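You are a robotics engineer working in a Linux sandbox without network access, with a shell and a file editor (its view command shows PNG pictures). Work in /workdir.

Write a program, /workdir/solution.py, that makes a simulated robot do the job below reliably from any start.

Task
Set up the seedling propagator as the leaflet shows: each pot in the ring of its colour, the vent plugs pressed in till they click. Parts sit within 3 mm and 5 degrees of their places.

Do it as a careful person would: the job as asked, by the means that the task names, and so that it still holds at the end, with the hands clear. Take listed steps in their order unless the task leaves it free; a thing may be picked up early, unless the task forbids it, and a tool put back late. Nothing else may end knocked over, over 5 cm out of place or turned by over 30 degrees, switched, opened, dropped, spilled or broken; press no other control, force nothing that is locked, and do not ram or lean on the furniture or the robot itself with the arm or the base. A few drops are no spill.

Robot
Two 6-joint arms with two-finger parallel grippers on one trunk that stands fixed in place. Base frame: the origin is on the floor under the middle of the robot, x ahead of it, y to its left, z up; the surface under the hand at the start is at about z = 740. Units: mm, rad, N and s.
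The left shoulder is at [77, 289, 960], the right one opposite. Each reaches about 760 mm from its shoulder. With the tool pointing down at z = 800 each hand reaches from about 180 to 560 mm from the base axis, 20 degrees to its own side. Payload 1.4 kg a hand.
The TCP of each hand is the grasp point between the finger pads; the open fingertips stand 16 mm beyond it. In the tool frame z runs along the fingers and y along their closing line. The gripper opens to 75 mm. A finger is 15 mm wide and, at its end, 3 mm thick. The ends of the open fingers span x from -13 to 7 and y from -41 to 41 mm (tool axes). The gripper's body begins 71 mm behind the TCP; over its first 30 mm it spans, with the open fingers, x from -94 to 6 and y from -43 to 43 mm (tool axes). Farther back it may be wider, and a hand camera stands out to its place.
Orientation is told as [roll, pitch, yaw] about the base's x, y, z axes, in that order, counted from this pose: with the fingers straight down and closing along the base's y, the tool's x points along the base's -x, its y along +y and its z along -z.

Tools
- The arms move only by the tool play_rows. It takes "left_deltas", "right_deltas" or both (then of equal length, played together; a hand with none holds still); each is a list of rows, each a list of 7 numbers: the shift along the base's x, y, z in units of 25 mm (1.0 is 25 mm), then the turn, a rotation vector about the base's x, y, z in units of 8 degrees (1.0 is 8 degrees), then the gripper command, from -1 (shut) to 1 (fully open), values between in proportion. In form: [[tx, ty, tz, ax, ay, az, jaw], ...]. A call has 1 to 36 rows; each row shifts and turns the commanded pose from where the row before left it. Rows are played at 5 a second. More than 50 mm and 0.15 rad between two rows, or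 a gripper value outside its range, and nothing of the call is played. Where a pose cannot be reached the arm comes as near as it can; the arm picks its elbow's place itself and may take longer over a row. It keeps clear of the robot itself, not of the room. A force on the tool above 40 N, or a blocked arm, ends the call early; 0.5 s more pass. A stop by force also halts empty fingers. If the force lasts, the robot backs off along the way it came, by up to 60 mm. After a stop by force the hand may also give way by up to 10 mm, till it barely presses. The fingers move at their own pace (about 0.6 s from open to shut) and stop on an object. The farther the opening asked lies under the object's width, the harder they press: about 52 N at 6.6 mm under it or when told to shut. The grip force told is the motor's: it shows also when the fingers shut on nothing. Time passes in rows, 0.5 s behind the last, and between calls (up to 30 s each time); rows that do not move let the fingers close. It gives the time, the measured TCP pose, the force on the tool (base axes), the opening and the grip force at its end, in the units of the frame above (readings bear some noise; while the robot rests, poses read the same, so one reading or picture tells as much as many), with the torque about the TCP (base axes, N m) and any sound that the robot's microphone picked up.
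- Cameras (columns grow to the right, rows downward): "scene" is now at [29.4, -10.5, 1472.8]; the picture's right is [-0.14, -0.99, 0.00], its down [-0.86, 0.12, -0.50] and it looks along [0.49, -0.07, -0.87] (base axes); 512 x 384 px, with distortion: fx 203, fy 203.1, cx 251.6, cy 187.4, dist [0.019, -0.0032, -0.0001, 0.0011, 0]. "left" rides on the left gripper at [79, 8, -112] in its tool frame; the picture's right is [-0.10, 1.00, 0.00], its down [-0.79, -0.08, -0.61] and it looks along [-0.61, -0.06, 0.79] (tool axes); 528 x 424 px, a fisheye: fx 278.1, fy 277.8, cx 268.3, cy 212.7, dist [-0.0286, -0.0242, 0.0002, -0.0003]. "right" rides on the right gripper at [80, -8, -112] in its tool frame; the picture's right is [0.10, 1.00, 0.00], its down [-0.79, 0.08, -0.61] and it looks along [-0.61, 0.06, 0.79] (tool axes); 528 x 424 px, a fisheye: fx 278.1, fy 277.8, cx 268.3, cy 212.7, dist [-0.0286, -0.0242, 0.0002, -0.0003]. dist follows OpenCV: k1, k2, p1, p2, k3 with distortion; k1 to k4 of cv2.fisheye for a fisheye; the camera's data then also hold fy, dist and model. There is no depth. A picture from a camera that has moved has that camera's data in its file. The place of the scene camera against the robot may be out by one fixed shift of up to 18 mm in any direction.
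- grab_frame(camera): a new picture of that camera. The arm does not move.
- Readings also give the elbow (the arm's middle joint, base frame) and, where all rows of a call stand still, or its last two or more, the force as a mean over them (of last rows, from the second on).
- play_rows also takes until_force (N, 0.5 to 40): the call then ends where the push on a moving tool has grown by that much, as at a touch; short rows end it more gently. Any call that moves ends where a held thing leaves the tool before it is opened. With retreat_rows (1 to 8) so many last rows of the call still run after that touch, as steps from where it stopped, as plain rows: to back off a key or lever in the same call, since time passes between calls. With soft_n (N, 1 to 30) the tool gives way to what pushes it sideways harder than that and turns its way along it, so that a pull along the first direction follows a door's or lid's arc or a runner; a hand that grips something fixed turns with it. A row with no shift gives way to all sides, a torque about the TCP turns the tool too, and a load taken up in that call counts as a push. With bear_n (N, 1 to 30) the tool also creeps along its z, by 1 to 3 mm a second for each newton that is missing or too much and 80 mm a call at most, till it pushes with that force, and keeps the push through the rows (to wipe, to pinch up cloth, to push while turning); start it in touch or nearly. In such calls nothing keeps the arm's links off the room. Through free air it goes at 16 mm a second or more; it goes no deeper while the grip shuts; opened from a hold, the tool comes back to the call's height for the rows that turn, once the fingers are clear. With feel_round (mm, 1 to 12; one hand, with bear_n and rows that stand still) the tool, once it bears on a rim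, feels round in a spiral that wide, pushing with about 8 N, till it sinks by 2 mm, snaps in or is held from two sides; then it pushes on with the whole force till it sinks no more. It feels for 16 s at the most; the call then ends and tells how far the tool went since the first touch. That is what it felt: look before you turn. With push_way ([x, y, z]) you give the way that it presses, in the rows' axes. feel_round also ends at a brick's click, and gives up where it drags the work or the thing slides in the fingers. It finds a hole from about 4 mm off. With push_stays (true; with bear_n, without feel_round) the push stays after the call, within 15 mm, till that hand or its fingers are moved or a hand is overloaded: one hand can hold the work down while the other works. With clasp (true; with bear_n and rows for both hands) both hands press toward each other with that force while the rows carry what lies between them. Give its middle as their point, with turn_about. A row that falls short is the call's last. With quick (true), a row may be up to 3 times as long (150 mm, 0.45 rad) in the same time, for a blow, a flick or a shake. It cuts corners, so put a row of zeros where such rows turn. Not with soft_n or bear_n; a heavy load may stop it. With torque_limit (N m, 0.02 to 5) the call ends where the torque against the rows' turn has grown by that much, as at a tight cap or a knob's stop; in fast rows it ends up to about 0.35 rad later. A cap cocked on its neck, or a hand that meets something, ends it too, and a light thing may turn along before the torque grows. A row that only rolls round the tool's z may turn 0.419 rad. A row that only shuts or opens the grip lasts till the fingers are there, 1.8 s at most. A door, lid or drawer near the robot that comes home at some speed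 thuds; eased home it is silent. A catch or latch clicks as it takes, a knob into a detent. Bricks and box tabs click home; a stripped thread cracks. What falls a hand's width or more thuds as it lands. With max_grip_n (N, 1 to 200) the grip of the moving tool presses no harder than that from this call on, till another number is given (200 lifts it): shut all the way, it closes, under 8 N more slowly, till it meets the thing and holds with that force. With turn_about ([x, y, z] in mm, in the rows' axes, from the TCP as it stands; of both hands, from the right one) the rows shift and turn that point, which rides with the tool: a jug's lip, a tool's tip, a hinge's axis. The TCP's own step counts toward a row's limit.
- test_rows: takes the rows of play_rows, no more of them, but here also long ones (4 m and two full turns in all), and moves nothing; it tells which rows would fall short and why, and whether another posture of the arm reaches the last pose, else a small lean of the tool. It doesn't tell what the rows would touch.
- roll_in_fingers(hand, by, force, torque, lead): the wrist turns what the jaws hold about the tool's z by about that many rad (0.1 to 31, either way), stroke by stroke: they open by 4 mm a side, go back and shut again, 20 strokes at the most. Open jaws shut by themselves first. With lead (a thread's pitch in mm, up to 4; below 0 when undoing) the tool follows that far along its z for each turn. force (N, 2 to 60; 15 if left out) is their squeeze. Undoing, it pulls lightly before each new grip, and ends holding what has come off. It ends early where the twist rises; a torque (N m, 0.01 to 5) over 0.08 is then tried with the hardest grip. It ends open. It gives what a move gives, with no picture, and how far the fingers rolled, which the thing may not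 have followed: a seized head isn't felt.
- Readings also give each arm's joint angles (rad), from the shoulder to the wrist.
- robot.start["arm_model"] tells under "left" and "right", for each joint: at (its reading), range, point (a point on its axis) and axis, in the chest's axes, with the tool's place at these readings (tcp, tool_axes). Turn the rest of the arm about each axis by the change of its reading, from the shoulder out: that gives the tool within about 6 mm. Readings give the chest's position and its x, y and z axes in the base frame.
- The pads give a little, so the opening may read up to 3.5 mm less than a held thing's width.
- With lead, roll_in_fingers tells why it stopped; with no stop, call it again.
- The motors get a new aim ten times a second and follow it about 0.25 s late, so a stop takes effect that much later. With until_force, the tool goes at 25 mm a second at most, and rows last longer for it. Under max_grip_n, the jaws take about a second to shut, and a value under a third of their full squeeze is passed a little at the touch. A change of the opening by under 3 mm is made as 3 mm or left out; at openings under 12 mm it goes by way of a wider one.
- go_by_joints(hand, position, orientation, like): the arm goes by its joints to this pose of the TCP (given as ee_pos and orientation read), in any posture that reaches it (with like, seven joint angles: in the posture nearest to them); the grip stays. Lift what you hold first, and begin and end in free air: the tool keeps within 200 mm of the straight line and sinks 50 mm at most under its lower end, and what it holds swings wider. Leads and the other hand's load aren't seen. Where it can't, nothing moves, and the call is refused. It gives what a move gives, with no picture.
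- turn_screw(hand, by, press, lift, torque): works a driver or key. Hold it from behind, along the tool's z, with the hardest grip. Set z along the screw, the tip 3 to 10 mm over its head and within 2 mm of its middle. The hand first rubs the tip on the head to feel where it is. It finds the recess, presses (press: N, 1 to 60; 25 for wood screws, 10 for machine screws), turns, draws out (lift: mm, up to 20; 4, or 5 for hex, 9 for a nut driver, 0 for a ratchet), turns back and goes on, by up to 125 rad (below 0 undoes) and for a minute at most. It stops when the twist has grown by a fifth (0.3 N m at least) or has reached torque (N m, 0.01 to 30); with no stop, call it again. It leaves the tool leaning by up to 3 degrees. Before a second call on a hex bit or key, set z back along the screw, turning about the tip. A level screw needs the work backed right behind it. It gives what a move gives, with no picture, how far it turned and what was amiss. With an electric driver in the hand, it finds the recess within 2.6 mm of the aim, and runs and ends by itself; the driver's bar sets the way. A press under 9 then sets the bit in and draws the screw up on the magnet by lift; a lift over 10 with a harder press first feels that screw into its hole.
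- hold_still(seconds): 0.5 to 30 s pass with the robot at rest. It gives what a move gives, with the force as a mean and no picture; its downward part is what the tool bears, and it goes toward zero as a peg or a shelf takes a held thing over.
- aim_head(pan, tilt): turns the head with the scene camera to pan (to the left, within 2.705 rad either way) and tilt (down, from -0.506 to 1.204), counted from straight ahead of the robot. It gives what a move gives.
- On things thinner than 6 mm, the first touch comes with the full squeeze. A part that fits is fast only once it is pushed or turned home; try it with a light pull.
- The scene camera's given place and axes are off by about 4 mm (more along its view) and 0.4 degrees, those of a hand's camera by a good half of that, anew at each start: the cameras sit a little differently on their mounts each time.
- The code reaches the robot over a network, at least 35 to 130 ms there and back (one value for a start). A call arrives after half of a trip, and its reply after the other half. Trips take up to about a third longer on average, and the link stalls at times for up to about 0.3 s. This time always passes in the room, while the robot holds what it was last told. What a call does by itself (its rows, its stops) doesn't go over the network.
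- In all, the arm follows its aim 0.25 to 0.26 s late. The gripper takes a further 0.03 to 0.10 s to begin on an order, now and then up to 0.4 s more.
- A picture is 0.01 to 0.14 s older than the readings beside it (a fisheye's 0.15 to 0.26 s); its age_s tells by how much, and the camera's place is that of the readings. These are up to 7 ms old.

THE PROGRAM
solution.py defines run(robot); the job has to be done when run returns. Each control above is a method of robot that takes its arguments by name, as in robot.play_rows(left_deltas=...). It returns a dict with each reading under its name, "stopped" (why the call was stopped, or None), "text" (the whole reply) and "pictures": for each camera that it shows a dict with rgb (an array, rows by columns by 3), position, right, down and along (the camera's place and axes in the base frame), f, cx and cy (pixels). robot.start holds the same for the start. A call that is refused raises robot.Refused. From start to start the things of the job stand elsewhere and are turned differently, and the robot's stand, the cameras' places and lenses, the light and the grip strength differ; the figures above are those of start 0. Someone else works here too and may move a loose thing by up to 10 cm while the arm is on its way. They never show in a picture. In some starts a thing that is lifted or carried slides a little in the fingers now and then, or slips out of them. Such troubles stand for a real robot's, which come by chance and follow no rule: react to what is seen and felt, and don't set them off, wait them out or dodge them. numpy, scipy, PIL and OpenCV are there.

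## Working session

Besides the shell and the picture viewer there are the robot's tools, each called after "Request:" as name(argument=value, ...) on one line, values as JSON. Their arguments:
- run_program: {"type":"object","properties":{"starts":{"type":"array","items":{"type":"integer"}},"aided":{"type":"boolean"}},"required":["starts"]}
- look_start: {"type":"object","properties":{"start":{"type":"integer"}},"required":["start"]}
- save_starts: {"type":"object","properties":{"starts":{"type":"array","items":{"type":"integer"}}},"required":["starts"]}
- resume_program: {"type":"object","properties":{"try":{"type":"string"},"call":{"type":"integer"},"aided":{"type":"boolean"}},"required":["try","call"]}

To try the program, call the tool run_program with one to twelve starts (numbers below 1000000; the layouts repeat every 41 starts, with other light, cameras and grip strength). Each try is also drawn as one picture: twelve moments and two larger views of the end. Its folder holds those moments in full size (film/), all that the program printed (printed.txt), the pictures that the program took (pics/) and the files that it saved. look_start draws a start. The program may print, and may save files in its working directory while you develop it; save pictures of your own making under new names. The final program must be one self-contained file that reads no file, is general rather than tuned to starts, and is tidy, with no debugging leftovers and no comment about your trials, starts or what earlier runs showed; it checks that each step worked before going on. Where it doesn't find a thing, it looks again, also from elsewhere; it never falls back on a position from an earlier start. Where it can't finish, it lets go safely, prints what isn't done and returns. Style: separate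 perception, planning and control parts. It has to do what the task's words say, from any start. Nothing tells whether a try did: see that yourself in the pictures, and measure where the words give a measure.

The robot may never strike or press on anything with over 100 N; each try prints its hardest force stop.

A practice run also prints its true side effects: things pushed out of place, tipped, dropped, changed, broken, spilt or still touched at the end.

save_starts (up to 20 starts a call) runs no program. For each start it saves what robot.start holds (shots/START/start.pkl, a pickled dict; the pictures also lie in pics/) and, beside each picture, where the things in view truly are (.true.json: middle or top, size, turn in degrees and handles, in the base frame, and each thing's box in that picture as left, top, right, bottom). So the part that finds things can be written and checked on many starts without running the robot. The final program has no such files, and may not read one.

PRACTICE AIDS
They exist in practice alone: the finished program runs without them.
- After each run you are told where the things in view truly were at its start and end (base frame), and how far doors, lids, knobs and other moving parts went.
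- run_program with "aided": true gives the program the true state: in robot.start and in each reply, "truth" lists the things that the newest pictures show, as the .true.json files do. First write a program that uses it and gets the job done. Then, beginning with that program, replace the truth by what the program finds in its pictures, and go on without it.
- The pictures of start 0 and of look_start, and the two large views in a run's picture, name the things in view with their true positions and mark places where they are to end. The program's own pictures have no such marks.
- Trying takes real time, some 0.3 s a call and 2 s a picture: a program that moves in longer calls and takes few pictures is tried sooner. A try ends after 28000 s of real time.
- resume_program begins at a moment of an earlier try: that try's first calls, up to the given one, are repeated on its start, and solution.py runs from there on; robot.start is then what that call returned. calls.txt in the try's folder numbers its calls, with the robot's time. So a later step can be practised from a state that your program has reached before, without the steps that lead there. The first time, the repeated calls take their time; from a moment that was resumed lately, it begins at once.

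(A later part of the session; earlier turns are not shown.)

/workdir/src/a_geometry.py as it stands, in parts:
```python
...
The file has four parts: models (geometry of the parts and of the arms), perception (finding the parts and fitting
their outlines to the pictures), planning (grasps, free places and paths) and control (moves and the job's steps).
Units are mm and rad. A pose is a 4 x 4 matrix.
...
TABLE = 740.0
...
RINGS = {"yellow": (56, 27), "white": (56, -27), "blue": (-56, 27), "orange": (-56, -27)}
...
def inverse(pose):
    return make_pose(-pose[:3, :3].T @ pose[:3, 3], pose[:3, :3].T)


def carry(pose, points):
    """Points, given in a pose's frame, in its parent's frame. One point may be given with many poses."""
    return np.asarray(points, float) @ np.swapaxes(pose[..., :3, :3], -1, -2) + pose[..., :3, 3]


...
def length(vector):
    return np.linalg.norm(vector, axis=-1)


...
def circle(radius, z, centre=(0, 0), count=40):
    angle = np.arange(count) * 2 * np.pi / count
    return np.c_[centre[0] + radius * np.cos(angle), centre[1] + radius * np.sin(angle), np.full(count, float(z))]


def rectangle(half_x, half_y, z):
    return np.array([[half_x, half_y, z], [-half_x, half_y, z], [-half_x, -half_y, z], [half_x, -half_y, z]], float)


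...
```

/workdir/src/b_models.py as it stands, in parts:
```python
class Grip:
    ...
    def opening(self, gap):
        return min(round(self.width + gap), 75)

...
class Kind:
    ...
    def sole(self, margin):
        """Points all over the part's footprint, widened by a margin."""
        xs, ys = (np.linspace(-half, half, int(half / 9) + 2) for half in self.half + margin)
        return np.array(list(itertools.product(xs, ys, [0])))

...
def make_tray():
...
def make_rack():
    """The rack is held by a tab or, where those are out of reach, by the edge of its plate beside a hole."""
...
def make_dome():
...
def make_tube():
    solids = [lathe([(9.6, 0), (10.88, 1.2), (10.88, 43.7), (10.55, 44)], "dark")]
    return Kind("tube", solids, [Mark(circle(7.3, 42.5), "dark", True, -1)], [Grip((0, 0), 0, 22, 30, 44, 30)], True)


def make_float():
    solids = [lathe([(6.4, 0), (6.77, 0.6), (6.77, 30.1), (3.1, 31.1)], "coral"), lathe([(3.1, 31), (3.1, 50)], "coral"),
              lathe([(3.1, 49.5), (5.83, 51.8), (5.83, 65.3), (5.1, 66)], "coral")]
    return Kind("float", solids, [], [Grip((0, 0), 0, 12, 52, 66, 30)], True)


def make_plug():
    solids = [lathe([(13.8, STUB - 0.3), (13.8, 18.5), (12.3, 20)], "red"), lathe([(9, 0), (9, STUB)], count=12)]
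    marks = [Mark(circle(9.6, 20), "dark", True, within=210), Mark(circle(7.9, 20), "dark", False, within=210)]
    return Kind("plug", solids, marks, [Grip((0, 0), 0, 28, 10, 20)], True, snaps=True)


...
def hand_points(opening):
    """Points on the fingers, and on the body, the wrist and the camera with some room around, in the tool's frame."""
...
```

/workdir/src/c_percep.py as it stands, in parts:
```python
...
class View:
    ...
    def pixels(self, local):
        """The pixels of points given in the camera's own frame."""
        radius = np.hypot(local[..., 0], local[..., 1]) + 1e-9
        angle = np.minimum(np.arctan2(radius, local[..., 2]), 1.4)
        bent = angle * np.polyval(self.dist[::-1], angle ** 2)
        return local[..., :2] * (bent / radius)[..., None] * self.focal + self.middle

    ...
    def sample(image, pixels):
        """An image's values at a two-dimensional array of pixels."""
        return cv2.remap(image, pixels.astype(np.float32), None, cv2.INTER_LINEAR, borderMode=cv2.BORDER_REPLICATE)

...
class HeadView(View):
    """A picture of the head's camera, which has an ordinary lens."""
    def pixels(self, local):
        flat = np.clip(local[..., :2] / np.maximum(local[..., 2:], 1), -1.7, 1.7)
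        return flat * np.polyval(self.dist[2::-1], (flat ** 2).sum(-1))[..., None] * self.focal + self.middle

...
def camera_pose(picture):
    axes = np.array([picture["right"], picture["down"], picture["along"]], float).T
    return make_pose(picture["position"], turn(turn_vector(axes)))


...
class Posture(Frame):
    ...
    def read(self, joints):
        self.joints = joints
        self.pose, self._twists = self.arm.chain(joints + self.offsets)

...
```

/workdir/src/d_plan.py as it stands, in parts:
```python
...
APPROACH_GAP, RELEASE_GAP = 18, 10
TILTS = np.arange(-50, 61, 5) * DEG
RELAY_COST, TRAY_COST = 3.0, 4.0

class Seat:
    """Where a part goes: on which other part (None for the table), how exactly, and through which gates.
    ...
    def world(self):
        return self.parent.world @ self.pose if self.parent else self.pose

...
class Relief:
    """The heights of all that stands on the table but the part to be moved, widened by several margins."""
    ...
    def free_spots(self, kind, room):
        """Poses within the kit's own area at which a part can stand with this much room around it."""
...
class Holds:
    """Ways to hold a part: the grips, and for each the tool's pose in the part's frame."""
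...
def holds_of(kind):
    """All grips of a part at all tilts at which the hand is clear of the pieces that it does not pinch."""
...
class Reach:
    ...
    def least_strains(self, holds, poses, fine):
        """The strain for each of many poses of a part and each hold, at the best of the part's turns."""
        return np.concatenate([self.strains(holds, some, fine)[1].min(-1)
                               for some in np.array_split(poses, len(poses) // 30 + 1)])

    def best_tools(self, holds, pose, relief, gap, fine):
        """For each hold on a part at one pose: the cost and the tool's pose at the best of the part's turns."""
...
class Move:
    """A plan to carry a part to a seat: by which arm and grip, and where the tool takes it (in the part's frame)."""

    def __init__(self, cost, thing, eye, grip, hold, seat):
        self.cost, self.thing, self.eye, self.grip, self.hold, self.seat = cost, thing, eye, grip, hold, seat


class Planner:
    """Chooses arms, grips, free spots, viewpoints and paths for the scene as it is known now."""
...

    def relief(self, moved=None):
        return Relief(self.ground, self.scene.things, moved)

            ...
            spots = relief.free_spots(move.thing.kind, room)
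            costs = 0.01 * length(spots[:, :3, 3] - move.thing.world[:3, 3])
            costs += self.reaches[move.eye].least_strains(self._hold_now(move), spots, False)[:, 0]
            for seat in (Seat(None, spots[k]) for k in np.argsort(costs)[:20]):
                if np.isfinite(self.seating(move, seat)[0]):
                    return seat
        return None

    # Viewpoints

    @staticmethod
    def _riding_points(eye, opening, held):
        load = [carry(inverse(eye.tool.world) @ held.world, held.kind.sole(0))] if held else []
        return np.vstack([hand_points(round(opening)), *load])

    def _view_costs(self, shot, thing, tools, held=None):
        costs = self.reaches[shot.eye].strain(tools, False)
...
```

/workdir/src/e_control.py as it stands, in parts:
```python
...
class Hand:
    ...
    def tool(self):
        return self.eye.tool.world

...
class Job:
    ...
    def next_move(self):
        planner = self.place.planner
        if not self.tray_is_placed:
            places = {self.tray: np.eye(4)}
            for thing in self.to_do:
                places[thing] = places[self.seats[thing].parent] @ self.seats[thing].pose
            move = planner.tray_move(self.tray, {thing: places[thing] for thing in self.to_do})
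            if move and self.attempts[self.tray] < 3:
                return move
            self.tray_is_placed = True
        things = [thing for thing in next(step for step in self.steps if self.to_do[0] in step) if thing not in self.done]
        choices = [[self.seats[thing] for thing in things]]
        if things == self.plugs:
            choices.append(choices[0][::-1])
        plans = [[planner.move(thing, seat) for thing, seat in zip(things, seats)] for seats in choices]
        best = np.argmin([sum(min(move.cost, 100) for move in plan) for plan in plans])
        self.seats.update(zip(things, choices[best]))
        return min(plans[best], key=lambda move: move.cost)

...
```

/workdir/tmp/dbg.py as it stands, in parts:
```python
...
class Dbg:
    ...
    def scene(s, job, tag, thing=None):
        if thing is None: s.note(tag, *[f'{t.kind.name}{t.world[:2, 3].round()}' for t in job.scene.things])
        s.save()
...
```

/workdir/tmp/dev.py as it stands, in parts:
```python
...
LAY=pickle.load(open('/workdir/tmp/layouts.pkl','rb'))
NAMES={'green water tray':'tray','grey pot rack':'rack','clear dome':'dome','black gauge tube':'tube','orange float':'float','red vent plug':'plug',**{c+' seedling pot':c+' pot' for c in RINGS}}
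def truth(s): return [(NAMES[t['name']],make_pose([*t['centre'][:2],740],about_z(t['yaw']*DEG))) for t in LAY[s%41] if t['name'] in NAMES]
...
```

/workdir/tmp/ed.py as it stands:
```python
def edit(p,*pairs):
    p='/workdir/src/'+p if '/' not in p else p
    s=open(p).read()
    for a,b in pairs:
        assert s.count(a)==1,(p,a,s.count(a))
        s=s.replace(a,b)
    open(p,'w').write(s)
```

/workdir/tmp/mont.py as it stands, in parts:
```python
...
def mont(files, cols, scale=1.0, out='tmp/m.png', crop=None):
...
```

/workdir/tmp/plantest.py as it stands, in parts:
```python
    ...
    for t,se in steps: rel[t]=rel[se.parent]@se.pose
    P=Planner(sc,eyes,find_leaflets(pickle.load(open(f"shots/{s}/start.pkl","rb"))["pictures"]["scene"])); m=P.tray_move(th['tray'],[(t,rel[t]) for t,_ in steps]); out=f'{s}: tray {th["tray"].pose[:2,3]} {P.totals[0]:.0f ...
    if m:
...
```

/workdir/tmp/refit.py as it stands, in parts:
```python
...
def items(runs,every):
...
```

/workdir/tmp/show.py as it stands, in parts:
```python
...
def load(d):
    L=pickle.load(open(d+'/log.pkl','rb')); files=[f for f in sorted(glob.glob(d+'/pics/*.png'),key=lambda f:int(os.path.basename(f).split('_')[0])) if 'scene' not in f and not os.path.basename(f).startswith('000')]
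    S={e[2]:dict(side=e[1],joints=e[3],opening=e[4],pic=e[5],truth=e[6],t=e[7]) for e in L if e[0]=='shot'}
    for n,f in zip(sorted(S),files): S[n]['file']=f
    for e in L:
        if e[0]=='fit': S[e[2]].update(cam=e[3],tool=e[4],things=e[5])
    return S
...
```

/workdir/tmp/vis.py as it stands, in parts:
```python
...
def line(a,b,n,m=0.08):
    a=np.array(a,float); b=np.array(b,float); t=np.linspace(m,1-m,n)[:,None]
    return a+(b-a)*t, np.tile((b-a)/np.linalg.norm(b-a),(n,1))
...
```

View /workdir/tmp/m.png

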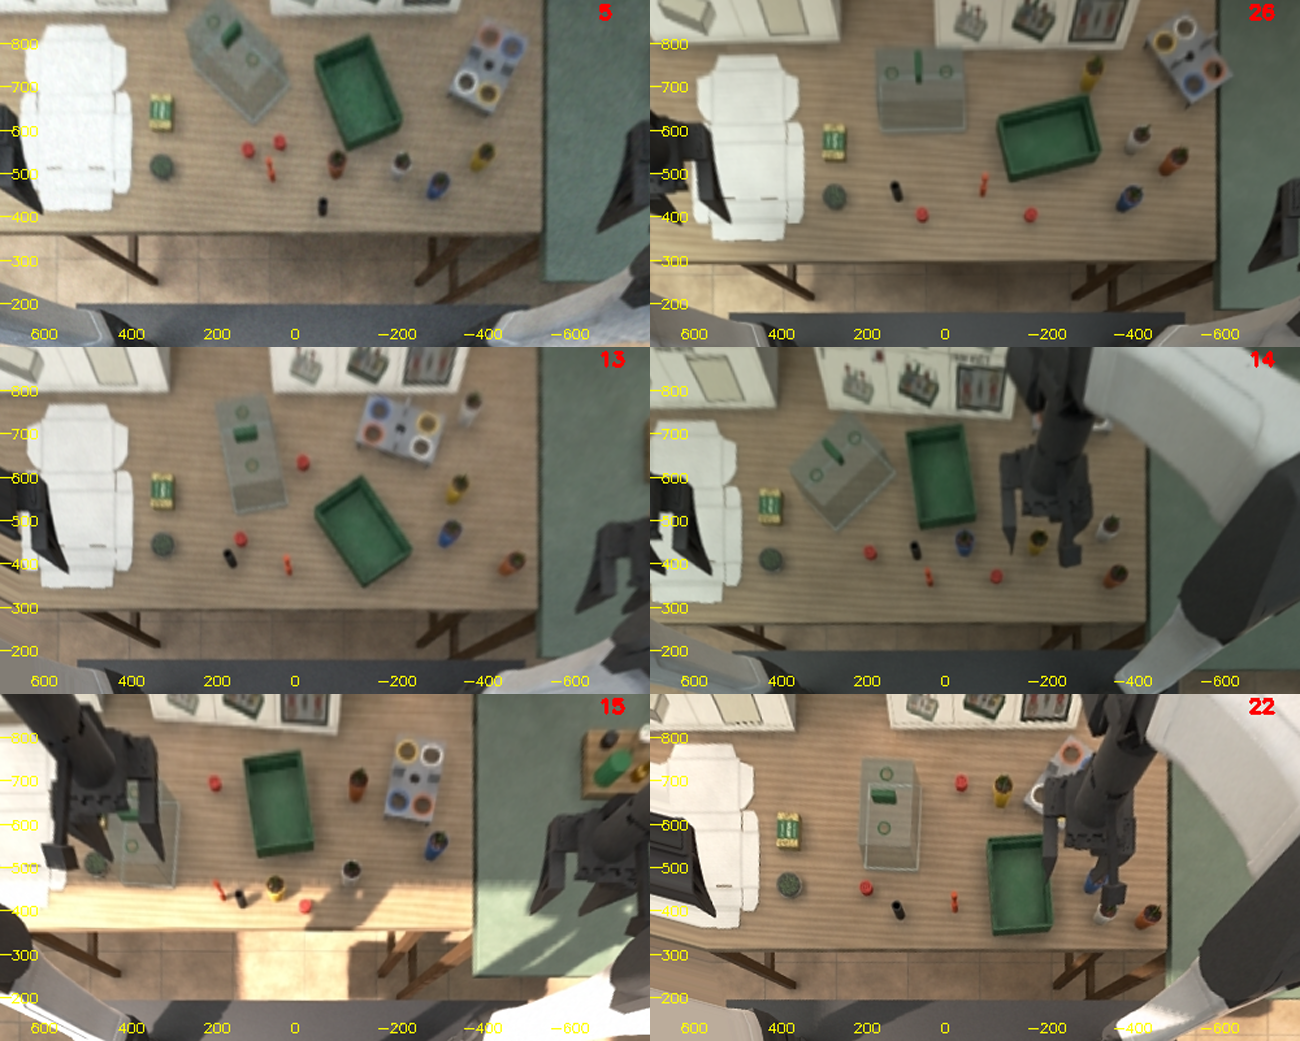

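```bash
cd /workdir && python - <<'EOF'
exec(open('tmp/ed.py').read())
s=open('src/d_plan.py').read()
a=s.index('    def relief(self, moved=None):'); b=s.index('    # Viewpoints')
s=s[:a]+'''    def relief(self, moved=None, without=()):
        return Relief(self.ground, [thing for thing in self.scene.things if thing not in without], moved)

    def shun(self, eye, tool):
        self.reaches[eye].shunned.append(tool)

    # Moves

    def _ends(self, kind, pose, relief, gap=APPROACH_GAP, fine=False):
        """The costs and tool poses at one end of a move, for each arm and hold."""
        found = [reach.best_tools(holds_of(kind), pose, relief, gap, fine) for reach in self.reaches.values()]
        return np.array([costs for costs, _ in found]), np.array([tools for _, tools in found])

    def _strains(self, kind, poses, fine):
        return np.stack([reach.least_strains(holds_of(kind), poses, fine) for reach in self.reaches.values()], 1)

    def _move(self, thing, start, end, rest, seat):
        """The move with the arm and hold that suit both its ends best; rest is the cost of what must follow it."""
        costs = start[0] + end[0] + rest
        arm, k = np.unravel_index(np.argmin(costs), costs.shape)
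        return Move(costs[arm, k], thing, self.eyes[arm], holds_of(thing.kind).grips[k], start[1][arm, k], end[1][arm, k],
                    seat)

    def _relays(self, thing, start, spots, relief, onward):
        """Some good moves to free spots, given what the way on from there costs with each arm and hold."""
        strains, ways = self._strains(thing.kind, spots, False), 0.002 * length(spots[:, :3, 3] - thing.world[:3, 3])
        moves = []
        for k in np.argsort((start[0] + strains).min((1, 2)) + (strains + onward).min((1, 2)) + ways)[:80]:
            end = self._ends(thing.kind, spots[k], relief)
            moves.append(self._move(thing, start, end, (end[0] + onward).min() + RELAY_COST + ways[k], Seat(None, spots[k])))
            if sum(np.isfinite(move.cost) for move in moves) == 12:
                break
        return moves

    def _toward(self, thing, seat, relief):
        """The move straight to a seat, or to a free spot from which the part is taken anew."""
        start, end = self._ends(thing.kind, thing.world, relief), self._ends(thing.kind, seat.world, relief, RELEASE_GAP, True)
        best = self._move(thing, start, end, 0, seat)
        for room, worth_it in ((30, start[0].min() + end[0].min() + RELAY_COST), (16, 1000)):
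            if best.cost > worth_it:
                best = cheapest([best, *self._relays(thing, start, relief.free_spots(thing.kind, room), relief, end[0])])
        return best

    def _with_clearing(self, thing, plan):
        """The move that a plan gives or, if it is much better without some small parts, a move of one of those."""
        best = plan(self.relief(thing))
        loose = [other for other in self.scene.things if other.kind.is_round and not other.parent and other is not thing]
        if best.cost < 3 * CLEARING_COST or not loose:
            return best
        bare = plan(self.relief(thing, loose))
        points = hand_points(bare.grip.opening(APPROACH_GAP))
        needed = np.vstack([carry(bare.start, points), carry(bare.end, points), carry(bare.seat.world, thing.kind.sole(8))])

        def room(kind, poses):
            low = needed[needed[:, 2] < TABLE + kind.height + 3, :2]
            return length(poses[..., None, :2, 3] - low).min(-1, initial=np.inf) - kind.half[0]

        blockers = [other for other in loose if room(other.kind, other.world) < 20]
        cost = bare.cost + CLEARING_COST * len(blockers)
        moves = []
        for other in blockers if cost < best.cost else []:
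            relief = self.relief(other)
            spots = relief.free_spots(other.kind, 30)
            moves += self._relays(other, self._ends(other.kind, other.world, relief), spots[room(other.kind, spots) > 32],
                                  relief, 0)
        return next((move for move in sorted(moves, key=lambda move: move.cost) if np.isfinite(move.cost)), best)

    def move(self, thing, seat):
        """The next move on a part's way to its seat."""
        return self._with_clearing(thing, lambda relief: self._toward(thing, seat, relief))

    def tray_move(self, tray, places):
        """A move of the empty tray to a spot that the arms reach much better, or None if it is well where it is."""
        relief = self.relief(tray)
        spots = np.concatenate([[tray.world], relief.free_spots(tray.kind, 26)])
        totals = 0.01 * length(spots[:, :3, 3] - spots[0, :3, 3])
        for thing, place in places.items():
            taking = np.minimum(self._ends(thing.kind, thing.world, self.relief(thing))[0], 30)
            seating = np.minimum(self._strains(thing.kind, spots @ place, True), 30)
            totals += np.minimum((taking + seating).min((1, 2)), taking.min() + seating.min((1, 2)) + RELAY_COST + 0.5)
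        self.totals = totals  # dbg
        start = self._ends(tray.kind, tray.world, relief)
        best = cheapest(self._move(tray, start, self._ends(tray.kind, spots[k], relief), totals[k] + TRAY_COST,
                                   Seat(None, spots[k])) for k in np.argsort(totals)[:40])
        return best if best.cost < totals[0] else None

    @staticmethod
    def _hold_now(move):
        return Holds(move.thing.kind, [(move.grip, inverse(move.thing.world) @ move.eye.tool.world)])

    def seating(self, move, seat):
        """The cost and the tool's pose for putting a part on a seat as it is held now."""
        costs, tools = self.reaches[move.eye].best_tools(self._hold_now(move), seat.world, self.relief(move.thing),
                                                         RELEASE_GAP, True)
        return costs[0], tools[0]

    def aside(self, move):
        """A free spot nearby at which a part can be set down as it is held now, or None."""
        relief = self.relief(move.thing)
        for room in (30, 16):
            spots = relief.free_spots(move.thing.kind, room)
            costs = 0.01 * length(spots[:, :3, 3] - move.thing.world[:3, 3])
            costs += self.reaches[move.eye].least_strains(self._hold_now(move), spots, False)[:, 0]
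            for seat in (Seat(None, spots[k]) for k in np.argsort(costs)[:60]):
                if np.isfinite(self.seating(move, seat)[0]):
                    return seat
        return None

'''+s[b:]
open('src/d_plan.py','w').write(s)
edit('d_plan.py',('''    """A plan to carry a part to a seat: by which arm and grip, and where the tool takes it (in the part's frame)."""

    def __init__(self, cost, thing, eye, grip, hold, seat):
        self.cost, self.thing, self.eye, self.grip, self.hold, self.seat = cost, thing, eye, grip, hold, seat
''','''    """A plan to carry a part to a seat: by which arm and grip, and with which poses of the tool at its start and end."""

    def __init__(self, cost, thing, eye, grip, start, end, seat):
        self.cost, self.thing, self.eye, self.grip, self.seat = cost, thing, eye, grip, seat
        self.start, self.end, self.hold = start, end, inverse(thing.world) @ start


def cheapest(moves):
    return min(moves, key=lambda move: move.cost)
'''),('RELAY_COST, TRAY_COST = 3.0, 4.0','RELAY_COST, TRAY_COST, CLEARING_COST = 3.0, 4.0, 5.0'))
edit('e_control.py',('return min(plans[best], key=lambda move: move.cost)','return cheapest(plans[best])'))
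EOF
export OMP_NUM_THREADS=1 OPENBLAS_NUM_THREADS=1; (python tmp/fake.py $(seq 0 14) > tmp/o1.txt 2>&1 & python tmp/fake.py $(seq 15 29) > tmp/o2.txt 2>&1; wait); cat tmp/o1.txt tmp/o2.txt | sed 's/sim.*cpu//'
```

```text
0  11 tr:r10/15(8.2)> ra:r7/10(0.1) tu:l22/10(0.2) fl:r12/10(0.0) wh:r42/10(0.0) bl:r42/10(0.0) ye:r42/10(0.0) or:r42/10(0.2) do:l47/35(2.7) pl:l28/10(0.0) pl:r28/20(0.4)
1  7 ra:r7/20(0.3) tu:r22/10(0.2) fl:r12/10(0.0) wh:r42/10(0.0) bl:r42/15(0.1) ye:r42/35(2.9) or:r42/35(2.9) do:l47/40(10.2)> do:r13/40(4.4) pl:r28/15(0.1) pl:r28/15(0.1)
2  10 ra:r7/20(0.5) tu:r22/10(0.3) fl:r12/10(0.0) or:r42/10(0.0) wh:r42/10(0.0) bl:r42/10(0.0) ye:r42/15(0.3) do:r13/35(2.8) pl:r28/10(0.0) pl:r28/20(0.3)
3  9 ra:r7/15(0.2) tu:l22/10(0.2) fl:r12/10(0.0) bl:r42/10(0.0) ye:r42/10(0.0) wh:l42/15(0.2) or:l42/25(2.0) do:l47/10(0.0) pl:l28/10(0.0) pl:l28/10(0.0)
4  8 ra:r7/15(0.1) tu:l22/35(3.9) fl:r12/10(0.0) ye:r42/10(0.0) wh:r42/10(0.0) bl:r42/10(0.0) or:r42/10(0.0) do:l47/20(0.3) pl:r28/10(0.0) pl:l28/10(0.0)
5  8 tr:r10/25(27.8)> tu:r22/10(3.2)> pl:r28/30(4.3)> Stopped: there is no way to bring the rack to its place. Not in place: rack, tube, float, yellow pot, white pot, blue pot, orange pot, dome, plug, plug.
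6  12 ra:r26/25(3.8)> ra:r7/10(0.2) tu:r22/10(0.2) fl:r12/15(0.1) or:r42/10(0.0) bl:r42/10(0.0) wh:r42/15(0.1) ye:r42/25(0.7) do:l13/25(5.9)> do:r47/30(2.3) pl:r28/15(0.1) pl:r28/25(0.7)
7  8 ra:r7/10(0.3) tu:r22/15(0.4) fl:r12/15(0.2) ye:r42/10(0.0) wh:r42/10(0.0) bl:r42/20(0.4) or:r42/30(1.8) do:l47/25(0.9) pl:r28/15(0.1) pl:r28/30(1.5)
8  11 tr:r10/10(14.3)> ra:r7/25(0.7) tu:r22/15(0.3) fl:r12/10(0.0) or:r42/10(0.0) wh:r42/10(0.0) ye:r42/15(0.1) bl:r42/15(0.2) do:l13/45(15.7)> do:r13/40(6.6) pl:r28/25(1.0) pl:r28/35(2.7)
9  13 ra:r7/25(0.7) tu:r22/10(0.2) fl:r12/15(0.1) ye:l42/10(0.0) bl:r42/10(0.0) or:r42/15(0.1) wh:r42/20(0.3) do:l47/25(0.9) pl:l28/15(0.2) pl:l28/30(2.0)
10  7 ra:r7/15(0.1) tu:l22/20(0.3) fl:r12/15(0.1) or:r42/10(0.0) ye:l42/10(0.0) wh:l42/20(0.3) bl:r42/-15(2.3) do:l13/25(0.9) pl:l28/20(0.7) pl:r28/35(3.7)
11  8 ra:r7/15(0.1) tu:l22/5(1.1) fl:r12/10(0.0) wh:r42/10(0.0) or:r42/15(0.1) bl:r42/5(0.5) ye:r42/0(0.7) do:l13/15(0.1) pl:l28/-10(1.3) pl:r28/-10(1.6)
12  12 ra:r7/15(0.1) tu:r22/20(0.3) fl:r12/10(0.0) or:r42/10(0.0) bl:r42/10(0.0) wh:r42/10(0.0) ye:r42/40(4.6) do:r13/25(1.3) pl:r28/10(0.0) pl:r28/15(0.3)
13  12 ra:r7/35(2.8) tu:r22/25(1.0) fl:r12/10(0.0) bl:r42/10(0.0) ye:r42/10(0.0) or:r42/10(0.1) wh:r42/50(7.9)> wh:r42/10(0.1) do:r47/60(11.8)> do:r47/10(0.0) pl:r28/30(1.5) pl:l28/40(4.3)
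14  9 tr:r10/15(16.4)> ra:r7/40(4.3) tu:r22/15(0.3) fl:r12/10(0.0) or:r42/10(0.0) wh:r42/10(0.0) ye:r42/15(0.1) bl:r42/15(0.2) do:l47/20(4.0)> do:r13/20(0.3) pl:r28/15(0.1) pl:r28/30(1.5)
15  9 tr:l10/25(18.2)> ra:r26/35(6.3)> ra:r7/30(1.8) tu:l22/20(0.4) fl:l12/20(0.3) wh:r42/15(0.1) ye:r42/25(0.9) or:r42/35(3.0) bl:r42/10(4.1)> bl:l42/25(0.7) do:l13/25(1.1) pl:l28/25(0.7) pl:l28/35(2.6)
16  8 ra:r7/15(0.9) tu:r22/10(0.2) fl:r12/10(0.0) or:r42/10(0.0) bl:r42/10(0.0) wh:r42/10(0.0) ye:r42/25(0.7) do:l13/40(5.0) pl:r28/15(0.1) pl:r28/15(0.1)
17  7 ra:r7/35(2.7) tu:l22/35(3.1) fl:l12/35(2.7) bl:r42/25(0.7) or:r42/35(3.0) ye:r42/10(3.9)> ye:l42/25(0.7) Stopped: there is no way to bring the white pot to its place. Not in place: white pot, dome, plug, plug.
18  8 ra:r7/15(0.5) tu:r22/20(0.3) fl:r12/10(0.0) or:r42/10(0.0) wh:r42/10(0.0) bl:r42/10(0.2) ye:r42/25(0.9) do:l47/40(4.3) pl:r28/10(0.0) pl:r28/10(0.0)
19  8 ra:r7/15(0.2) tu:l22/25(0.9) fl:r12/10(0.0) wh:r42/10(0.0) bl:r42/10(0.0) ye:r42/15(0.1) or:r42/10(0.1) do:l13/20(0.5) pl:l28/15(0.1) pl:l28/30(1.5)
20  8 ra:r7/10(0.2) tu:r22/10(0.2) fl:r12/10(0.0) wh:r42/10(0.0) or:r42/10(0.0) bl:r42/15(0.1) ye:r42/15(0.1) do:l13/10(3.9)> do:r13/25(0.7) pl:r28/15(0.1) pl:r28/15(0.1)
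21  9 ra:r7/15(0.1) tu:l22/10(0.2) fl:l12/10(0.0) or:r42/10(0.0) wh:r42/10(0.0) bl:r42/-5(1.5) ye:r42/35(2.9) do:l13/15(0.3) pl:l28/10(0.0) pl:r28/15(0.1)
22  10 ra:r7/35(3.7) tu:r22/15(0.3) fl:r12/10(0.0) bl:r42/10(0.0) wh:r42/10(0.0) or:r42/10(0.0) ye:r42/35(2.8) do:l47/25(4.0)> do:r47/15(0.3) pl:l28/25(1.0) pl:r28/50(8.0)> pl:r28/15(0.1)
23  9 ra:r7/-10(2.7) tu:r22/20(0.3) fl:l12/10(0.0) wh:r42/10(0.0) or:r42/10(0.0) bl:r42/10(0.2) ye:r42/40(5.1) do:l47/20(0.6) pl:l28/10(0.0) pl:r28/15(0.1)
24  10 ra:r7/10(0.2) tu:l22/10(0.2) fl:r12/10(0.0) wh:r42/10(0.0) bl:r42/10(0.0) or:r42/10(0.2) ye:r42/25(0.7) do:l47/15(0.1) pl:r28/10(0.0) pl:l28/10(0.0)
25  9 ra:r7/25(0.9) tu:l22/15(0.3) fl:r12/10(0.0) ye:r42/10(0.0) bl:r42/10(0.0) wh:r42/10(0.0) or:r42/10(0.1) do:l13/20(0.6) pl:l28/15(0.1) pl:l28/35(2.7)
26  15 bl:r42/10(3.1)> wh:r42/10(3.3)> ra:r16/45(19.8)> ra:r7/20(0.3) tu:r22/25(1.0) fl:r12/15(0.1) bl:r42/10(0.0) or:r42/20(0.3) wh:r42/20(0.3) ye:r42/40(4.7) do:l13/45(7.9)> do:r13/30(1.4) pl:r28/20(0.3) pl:r28/20(0.3)
27  9 ra:r26/25(3.7)> ra:r7/10(0.2) tu:r22/15(0.3) fl:r12/10(0.0) ye:r42/10(0.0) bl:r42/10(0.0) wh:r42/15(0.1) or:r42/35(3.1) do:l47/30(1.8) pl:r28/5(0.1) pl:l28/15(0.1)
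28  10 ra:r7/15(0.3) tu:r22/-45(4.2) fl:r12/-50(3.1) ye:r42/10(0.0) or:r42/5(0.1) wh:r42/15(0.3) bl:r42/-15(2.7) do:r13/30(1.7) pl:r28/10(0.0) pl:r28/10(0.1)
29  8 ra:r7/10(0.0) tu:r22/10(0.0) fl:r12/10(0.0) wh:r42/10(0.0) ye:r42/10(0.0) bl:r42/10(0.0) or:r42/-10(4.4) do:r47/35(2.7) pl:r28/10(0.0) pl:r28/15(0.1)
```

```bash
cd /workdir && cat > tmp/plot2.py <<'EOF'
def topview(things,extra=(),sc=0.8,label=''):
    im=np.full((int(720*sc),int(1200*sc),3),255,np.uint8)
    px=lambda p:np.int32(np.c_[(500-p[:,1])*sc,(880-p[:,0])*sc])
    for t in things:
        P=carry(t.world,circle(t.kind.half[0],0) if t.kind.is_round else rectangle(*t.kind.half,0)); cv2.polylines(im,[px(P)],True,(0,0,0)); cv2.putText(im,t.kind.name[:2],tuple(px(t.world[None,:3,3])[0]),0,0.4,(255,0,0))
    for P,c in extra:
        for u in px(P): cv2.circle(im,tuple(u),1,c,-1)
    cv2.putText(im,label,(5,15),0,0.5,(0,0,255))
    return im
EOF
cat > tmp/t.py <<'EOF'
import sys; sys.argv=['x','5']
src=open('/workdir/tmp/fake.py').read(); head,tail=src.split('import io\n')
exec(head); exec(open('/workdir/tmp/plot2.py').read()); IMS=[]
_wc=Planner._with_clearing
def wc(self,thing,plan):
    if thing.kind.name=='rack':
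        loose = [other for other in self.scene.things if other.kind.is_round and not other.parent and other is not thing]
        b=plan(self.relief(thing,loose)); pts=hand_points(b.grip.opening(18))
        n=np.vstack([carry(b.start,pts),carry(b.end,pts),carry(b.seat.world,thing.kind.sole(8))])
        IMS.append(topview(self.scene.things,[(n[n[:,2]<811],(0,0,255))],0.55,str(round(b.cost,1))))
    return _wc(self,thing,plan)
Planner._with_clearing=wc
exec('import io\n'+tail); os.chdir('/workdir'); mont(IMS,2)
EOF
python tmp/t.py
```

```text
5 sim 126 calls 58 pics 35 cpu 15 tr:r10/25(27.8)> tu:r22/10(3.2)> pl:r28/30(4.3)> Stopped: there is no way to bring the rack to its place. Not in place: rack, tube, float, yellow pot, white pot, blue pot, orange pot, dome, plug, plug.
```

View /workdir/tmp/m.png

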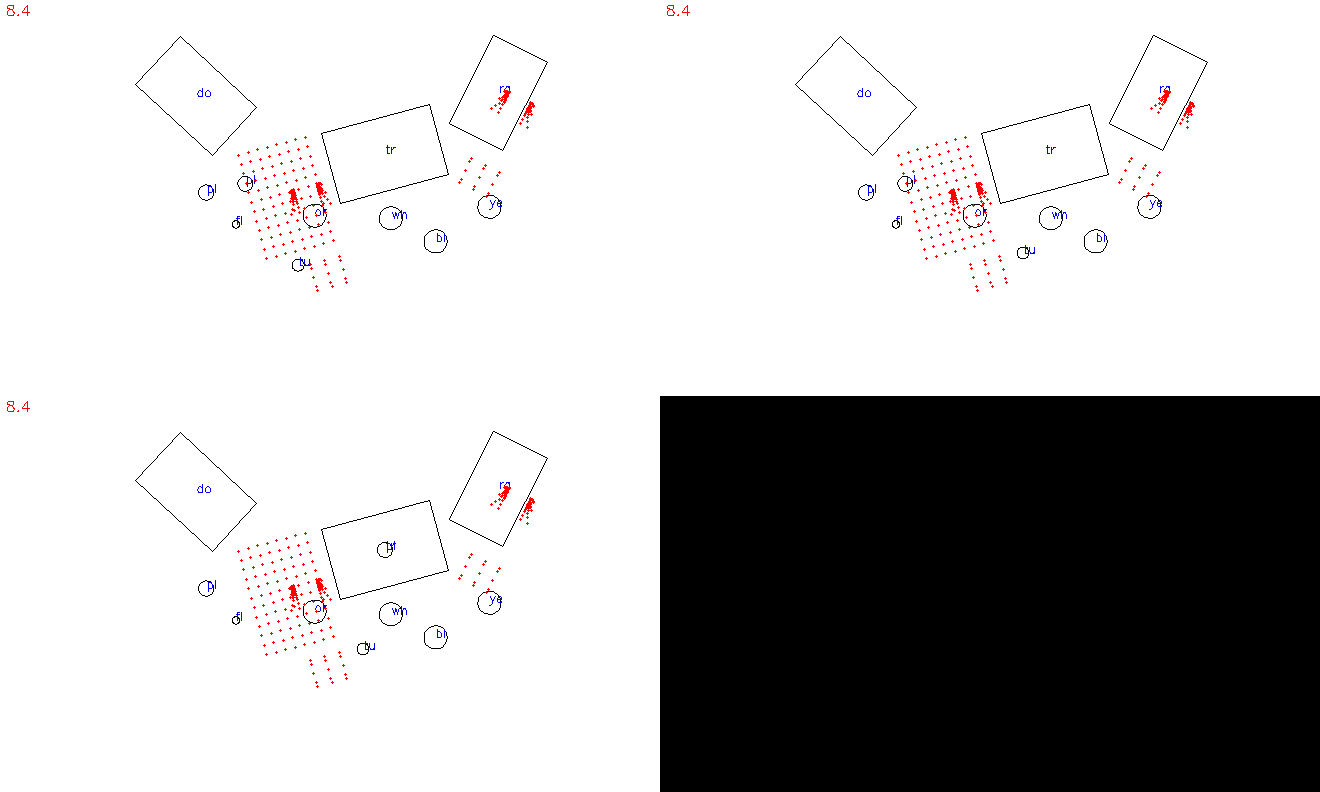

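```bash
cd /workdir && cat > tmp/t.py <<'EOF'
exec(open('/workdir/tmp/dev.py').read())
K={k.name:k for k in [make_tray(),make_rack(),make_dome(),*map(make_pot,RINGS),make_float(),make_plug(),make_tube()]}
for s in range(30):
    P=np.vstack([carry(T,K[n].hull.vertices) for n,T in truth(s)]); lo,hi=P.min(0),P.max(0)
    d=[(round(float(length(np.maximum(np.maximum(lo-t['centre'],t['centre']-hi),0)[:2])-max(t['size'][:2])/2)),t['name'][:12]) for t in LAY[s] if t['name'] not in NAMES and 'leaflet' not in t['name'] and 'box' not in t['name']]
    dish=next(t['centre'] for t in LAY[s] if 'dish' in t['name'])
    print(s,lo[:2].round(),hi[:2].round(),'rel. to dish',(lo[:2]-dish[:2]).round(),(hi[:2]-dish[:2]).round(),min(d))
EOF
python tmp/t.py
```

```text
0 [ 263. -430.] [756. 363.] rel. to dish [ -82. -850.] [411. -57.] (19, 'moss brick')
1 [ 344. -565.] [742. 165.] rel. to dish [-101. -835.] [ 297. -105.] (67, 'moss brick')
2 [ 247. -539.] [700. 176.] rel. to dish [ -98. -809.] [355. -94.] (57, 'moss brick')
3 [ 189. -352.] [586. 398.] rel. to dish [-106. -822.] [291. -72.] (34, 'moss brick')
4 [ 186. -434.] [577. 312.] rel. to dish [-109. -804.] [282. -58.] (21, 'moss brick')
5 [ 385. -495.] [816. 253.] rel. to dish [-110. -815.] [321. -67.] (40, 'sealed seedl')
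6 [ 262. -498.] [718. 231.] rel. to dish [ -83. -818.] [373. -89.] (51, 'moss brick')
7 [ 232. -428.] [636. 301.] rel. to dish [-113. -798.] [291. -69.] (31, 'moss brick')
8 [ 359. -486.] [744. 208.] rel. to dish [ -86. -806.] [ 299. -112.] (85, 'sealed seedl')
9 [ 243. -407.] [730. 415.] rel. to dish [-102. -877.] [385. -55.] (28, 'sealed seedl')
10 [ 189. -357.] [577. 413.] rel. to dish [-106. -827.] [282. -57.] (19, 'moss brick')
11 [ 200. -398.] [590. 318.] rel. to dish [ -95. -818.] [ 295. -102.] (65, 'moss brick')
12 [ 222. -682.] [692. 192.] rel. to dish [-123. -952.] [347. -78.] (40, 'moss brick')
13 [ 348. -484.] [777. 191.] rel. to dish [ -97. -804.] [ 332. -129.] (102, 'sealed seedl')
14 [ 316. -384.] [789. 356.] rel. to dish [ -79. -804.] [394. -64.] (37, 'sealed seedl')
15 [ 377. -322.] [774. 414.] rel. to dish [-118. -792.] [279. -56.] (18, 'moss brick')
16 [ 241. -443.] [667. 312.] rel. to dish [-104. -813.] [322. -58.] (20, 'moss brick')
17 [ 276. -572.] [674. 262.] rel. to dish [ -69. -892.] [329. -58.] (20, 'moss brick')
18 [ 222. -519.] [755. 198.] rel. to dish [-123. -839.] [ 410. -122.] (84, 'moss brick')
19 [ 244. -417.] [659. 371.] rel. to dish [-101. -837.] [314. -49.] (11, 'moss brick')
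20 [ 257. -539.] [634. 247.] rel. to dish [ -88. -859.] [289. -73.] (35, 'moss brick')
21 [ 196. -366.] [666. 327.] rel. to dish [-149. -786.] [321. -93.] (55, 'moss brick')
22 [ 334. -459.] [771. 211.] rel. to dish [-111. -829.] [ 326. -159.] (132, 'sealed seedl')
23 [ 273. -452.] [737. 241.] rel. to dish [-122. -872.] [ 342. -179.] (142, 'moss brick')
24 [ 228. -468.] [649. 311.] rel. to dish [-117. -838.] [304. -59.] (22, 'moss brick')
25 [ 230. -355.] [733. 384.] rel. to dish [-165. -825.] [338. -86.] (49, 'moss brick')
26 [ 381. -609.] [849. 169.] rel. to dish [ -64. -879.] [ 404. -101.] (74, 'sealed seedl')
27 [ 274. -422.] [724. 236.] rel. to dish [-121. -742.] [329. -84.] (47, 'moss brick')
28 [ 183. -455.] [644. 225.] rel. to dish [-112. -825.] [ 349. -145.] (107, 'moss brick')
29 [ 178. -580.] [631. 183.] rel. to dish [-117. -850.] [336. -87.] (49, 'moss brick')
```

```bash
cd /workdir && cat > tmp/t.py <<'EOF'
exec(open('/workdir/tmp/dev.py').read())
K={k.name:k for k in [make_tray(),make_rack(),make_dome(),*map(make_pot,RINGS),make_float(),make_plug(),make_tube()]}
ims=[]
for s in (25,21,12,18,23,9):
    p=pickle.load(open(f"shots/{s}/start.pkl","rb"))["pictures"]["scene"]
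    cam=camera_pose(p); v=HeadView(p,cam)
    cells=np.moveaxis(np.mgrid[900:100:-3,700:-800:-3,TABLE:TABLE+1],0,-1)[:,:,0]
    im=v.sample(v.rgb,v.pixels(carry(inverse(cam),cells))).astype(np.uint8)[...,::-1].copy()
    for x in range(200,900,100): cv2.line(im,(0,(900-x)//3),(8,(900-x)//3),(0,255,255)); cv2.putText(im,str(x),(8,(900-x)//3+4),0,0.35,(0,255,255))
    P=np.vstack([carry(T,K[n].hull.vertices) for n,T in truth(s)]); lo,hi=P.min(0),P.max(0)
    cv2.rectangle(im,(int((700-lo[1])/3),int((900-lo[0])/3)),(int((700-hi[1])/3),int((900-hi[0])/3)),(255,0,255))
    cv2.putText(im,str(s),(460,14),0,0.5,(0,0,255),2)
    ims.append(im)
mont(ims,2,1.2)
EOF
python tmp/t.py | cut -c1-900
```

```text
(no output)
```

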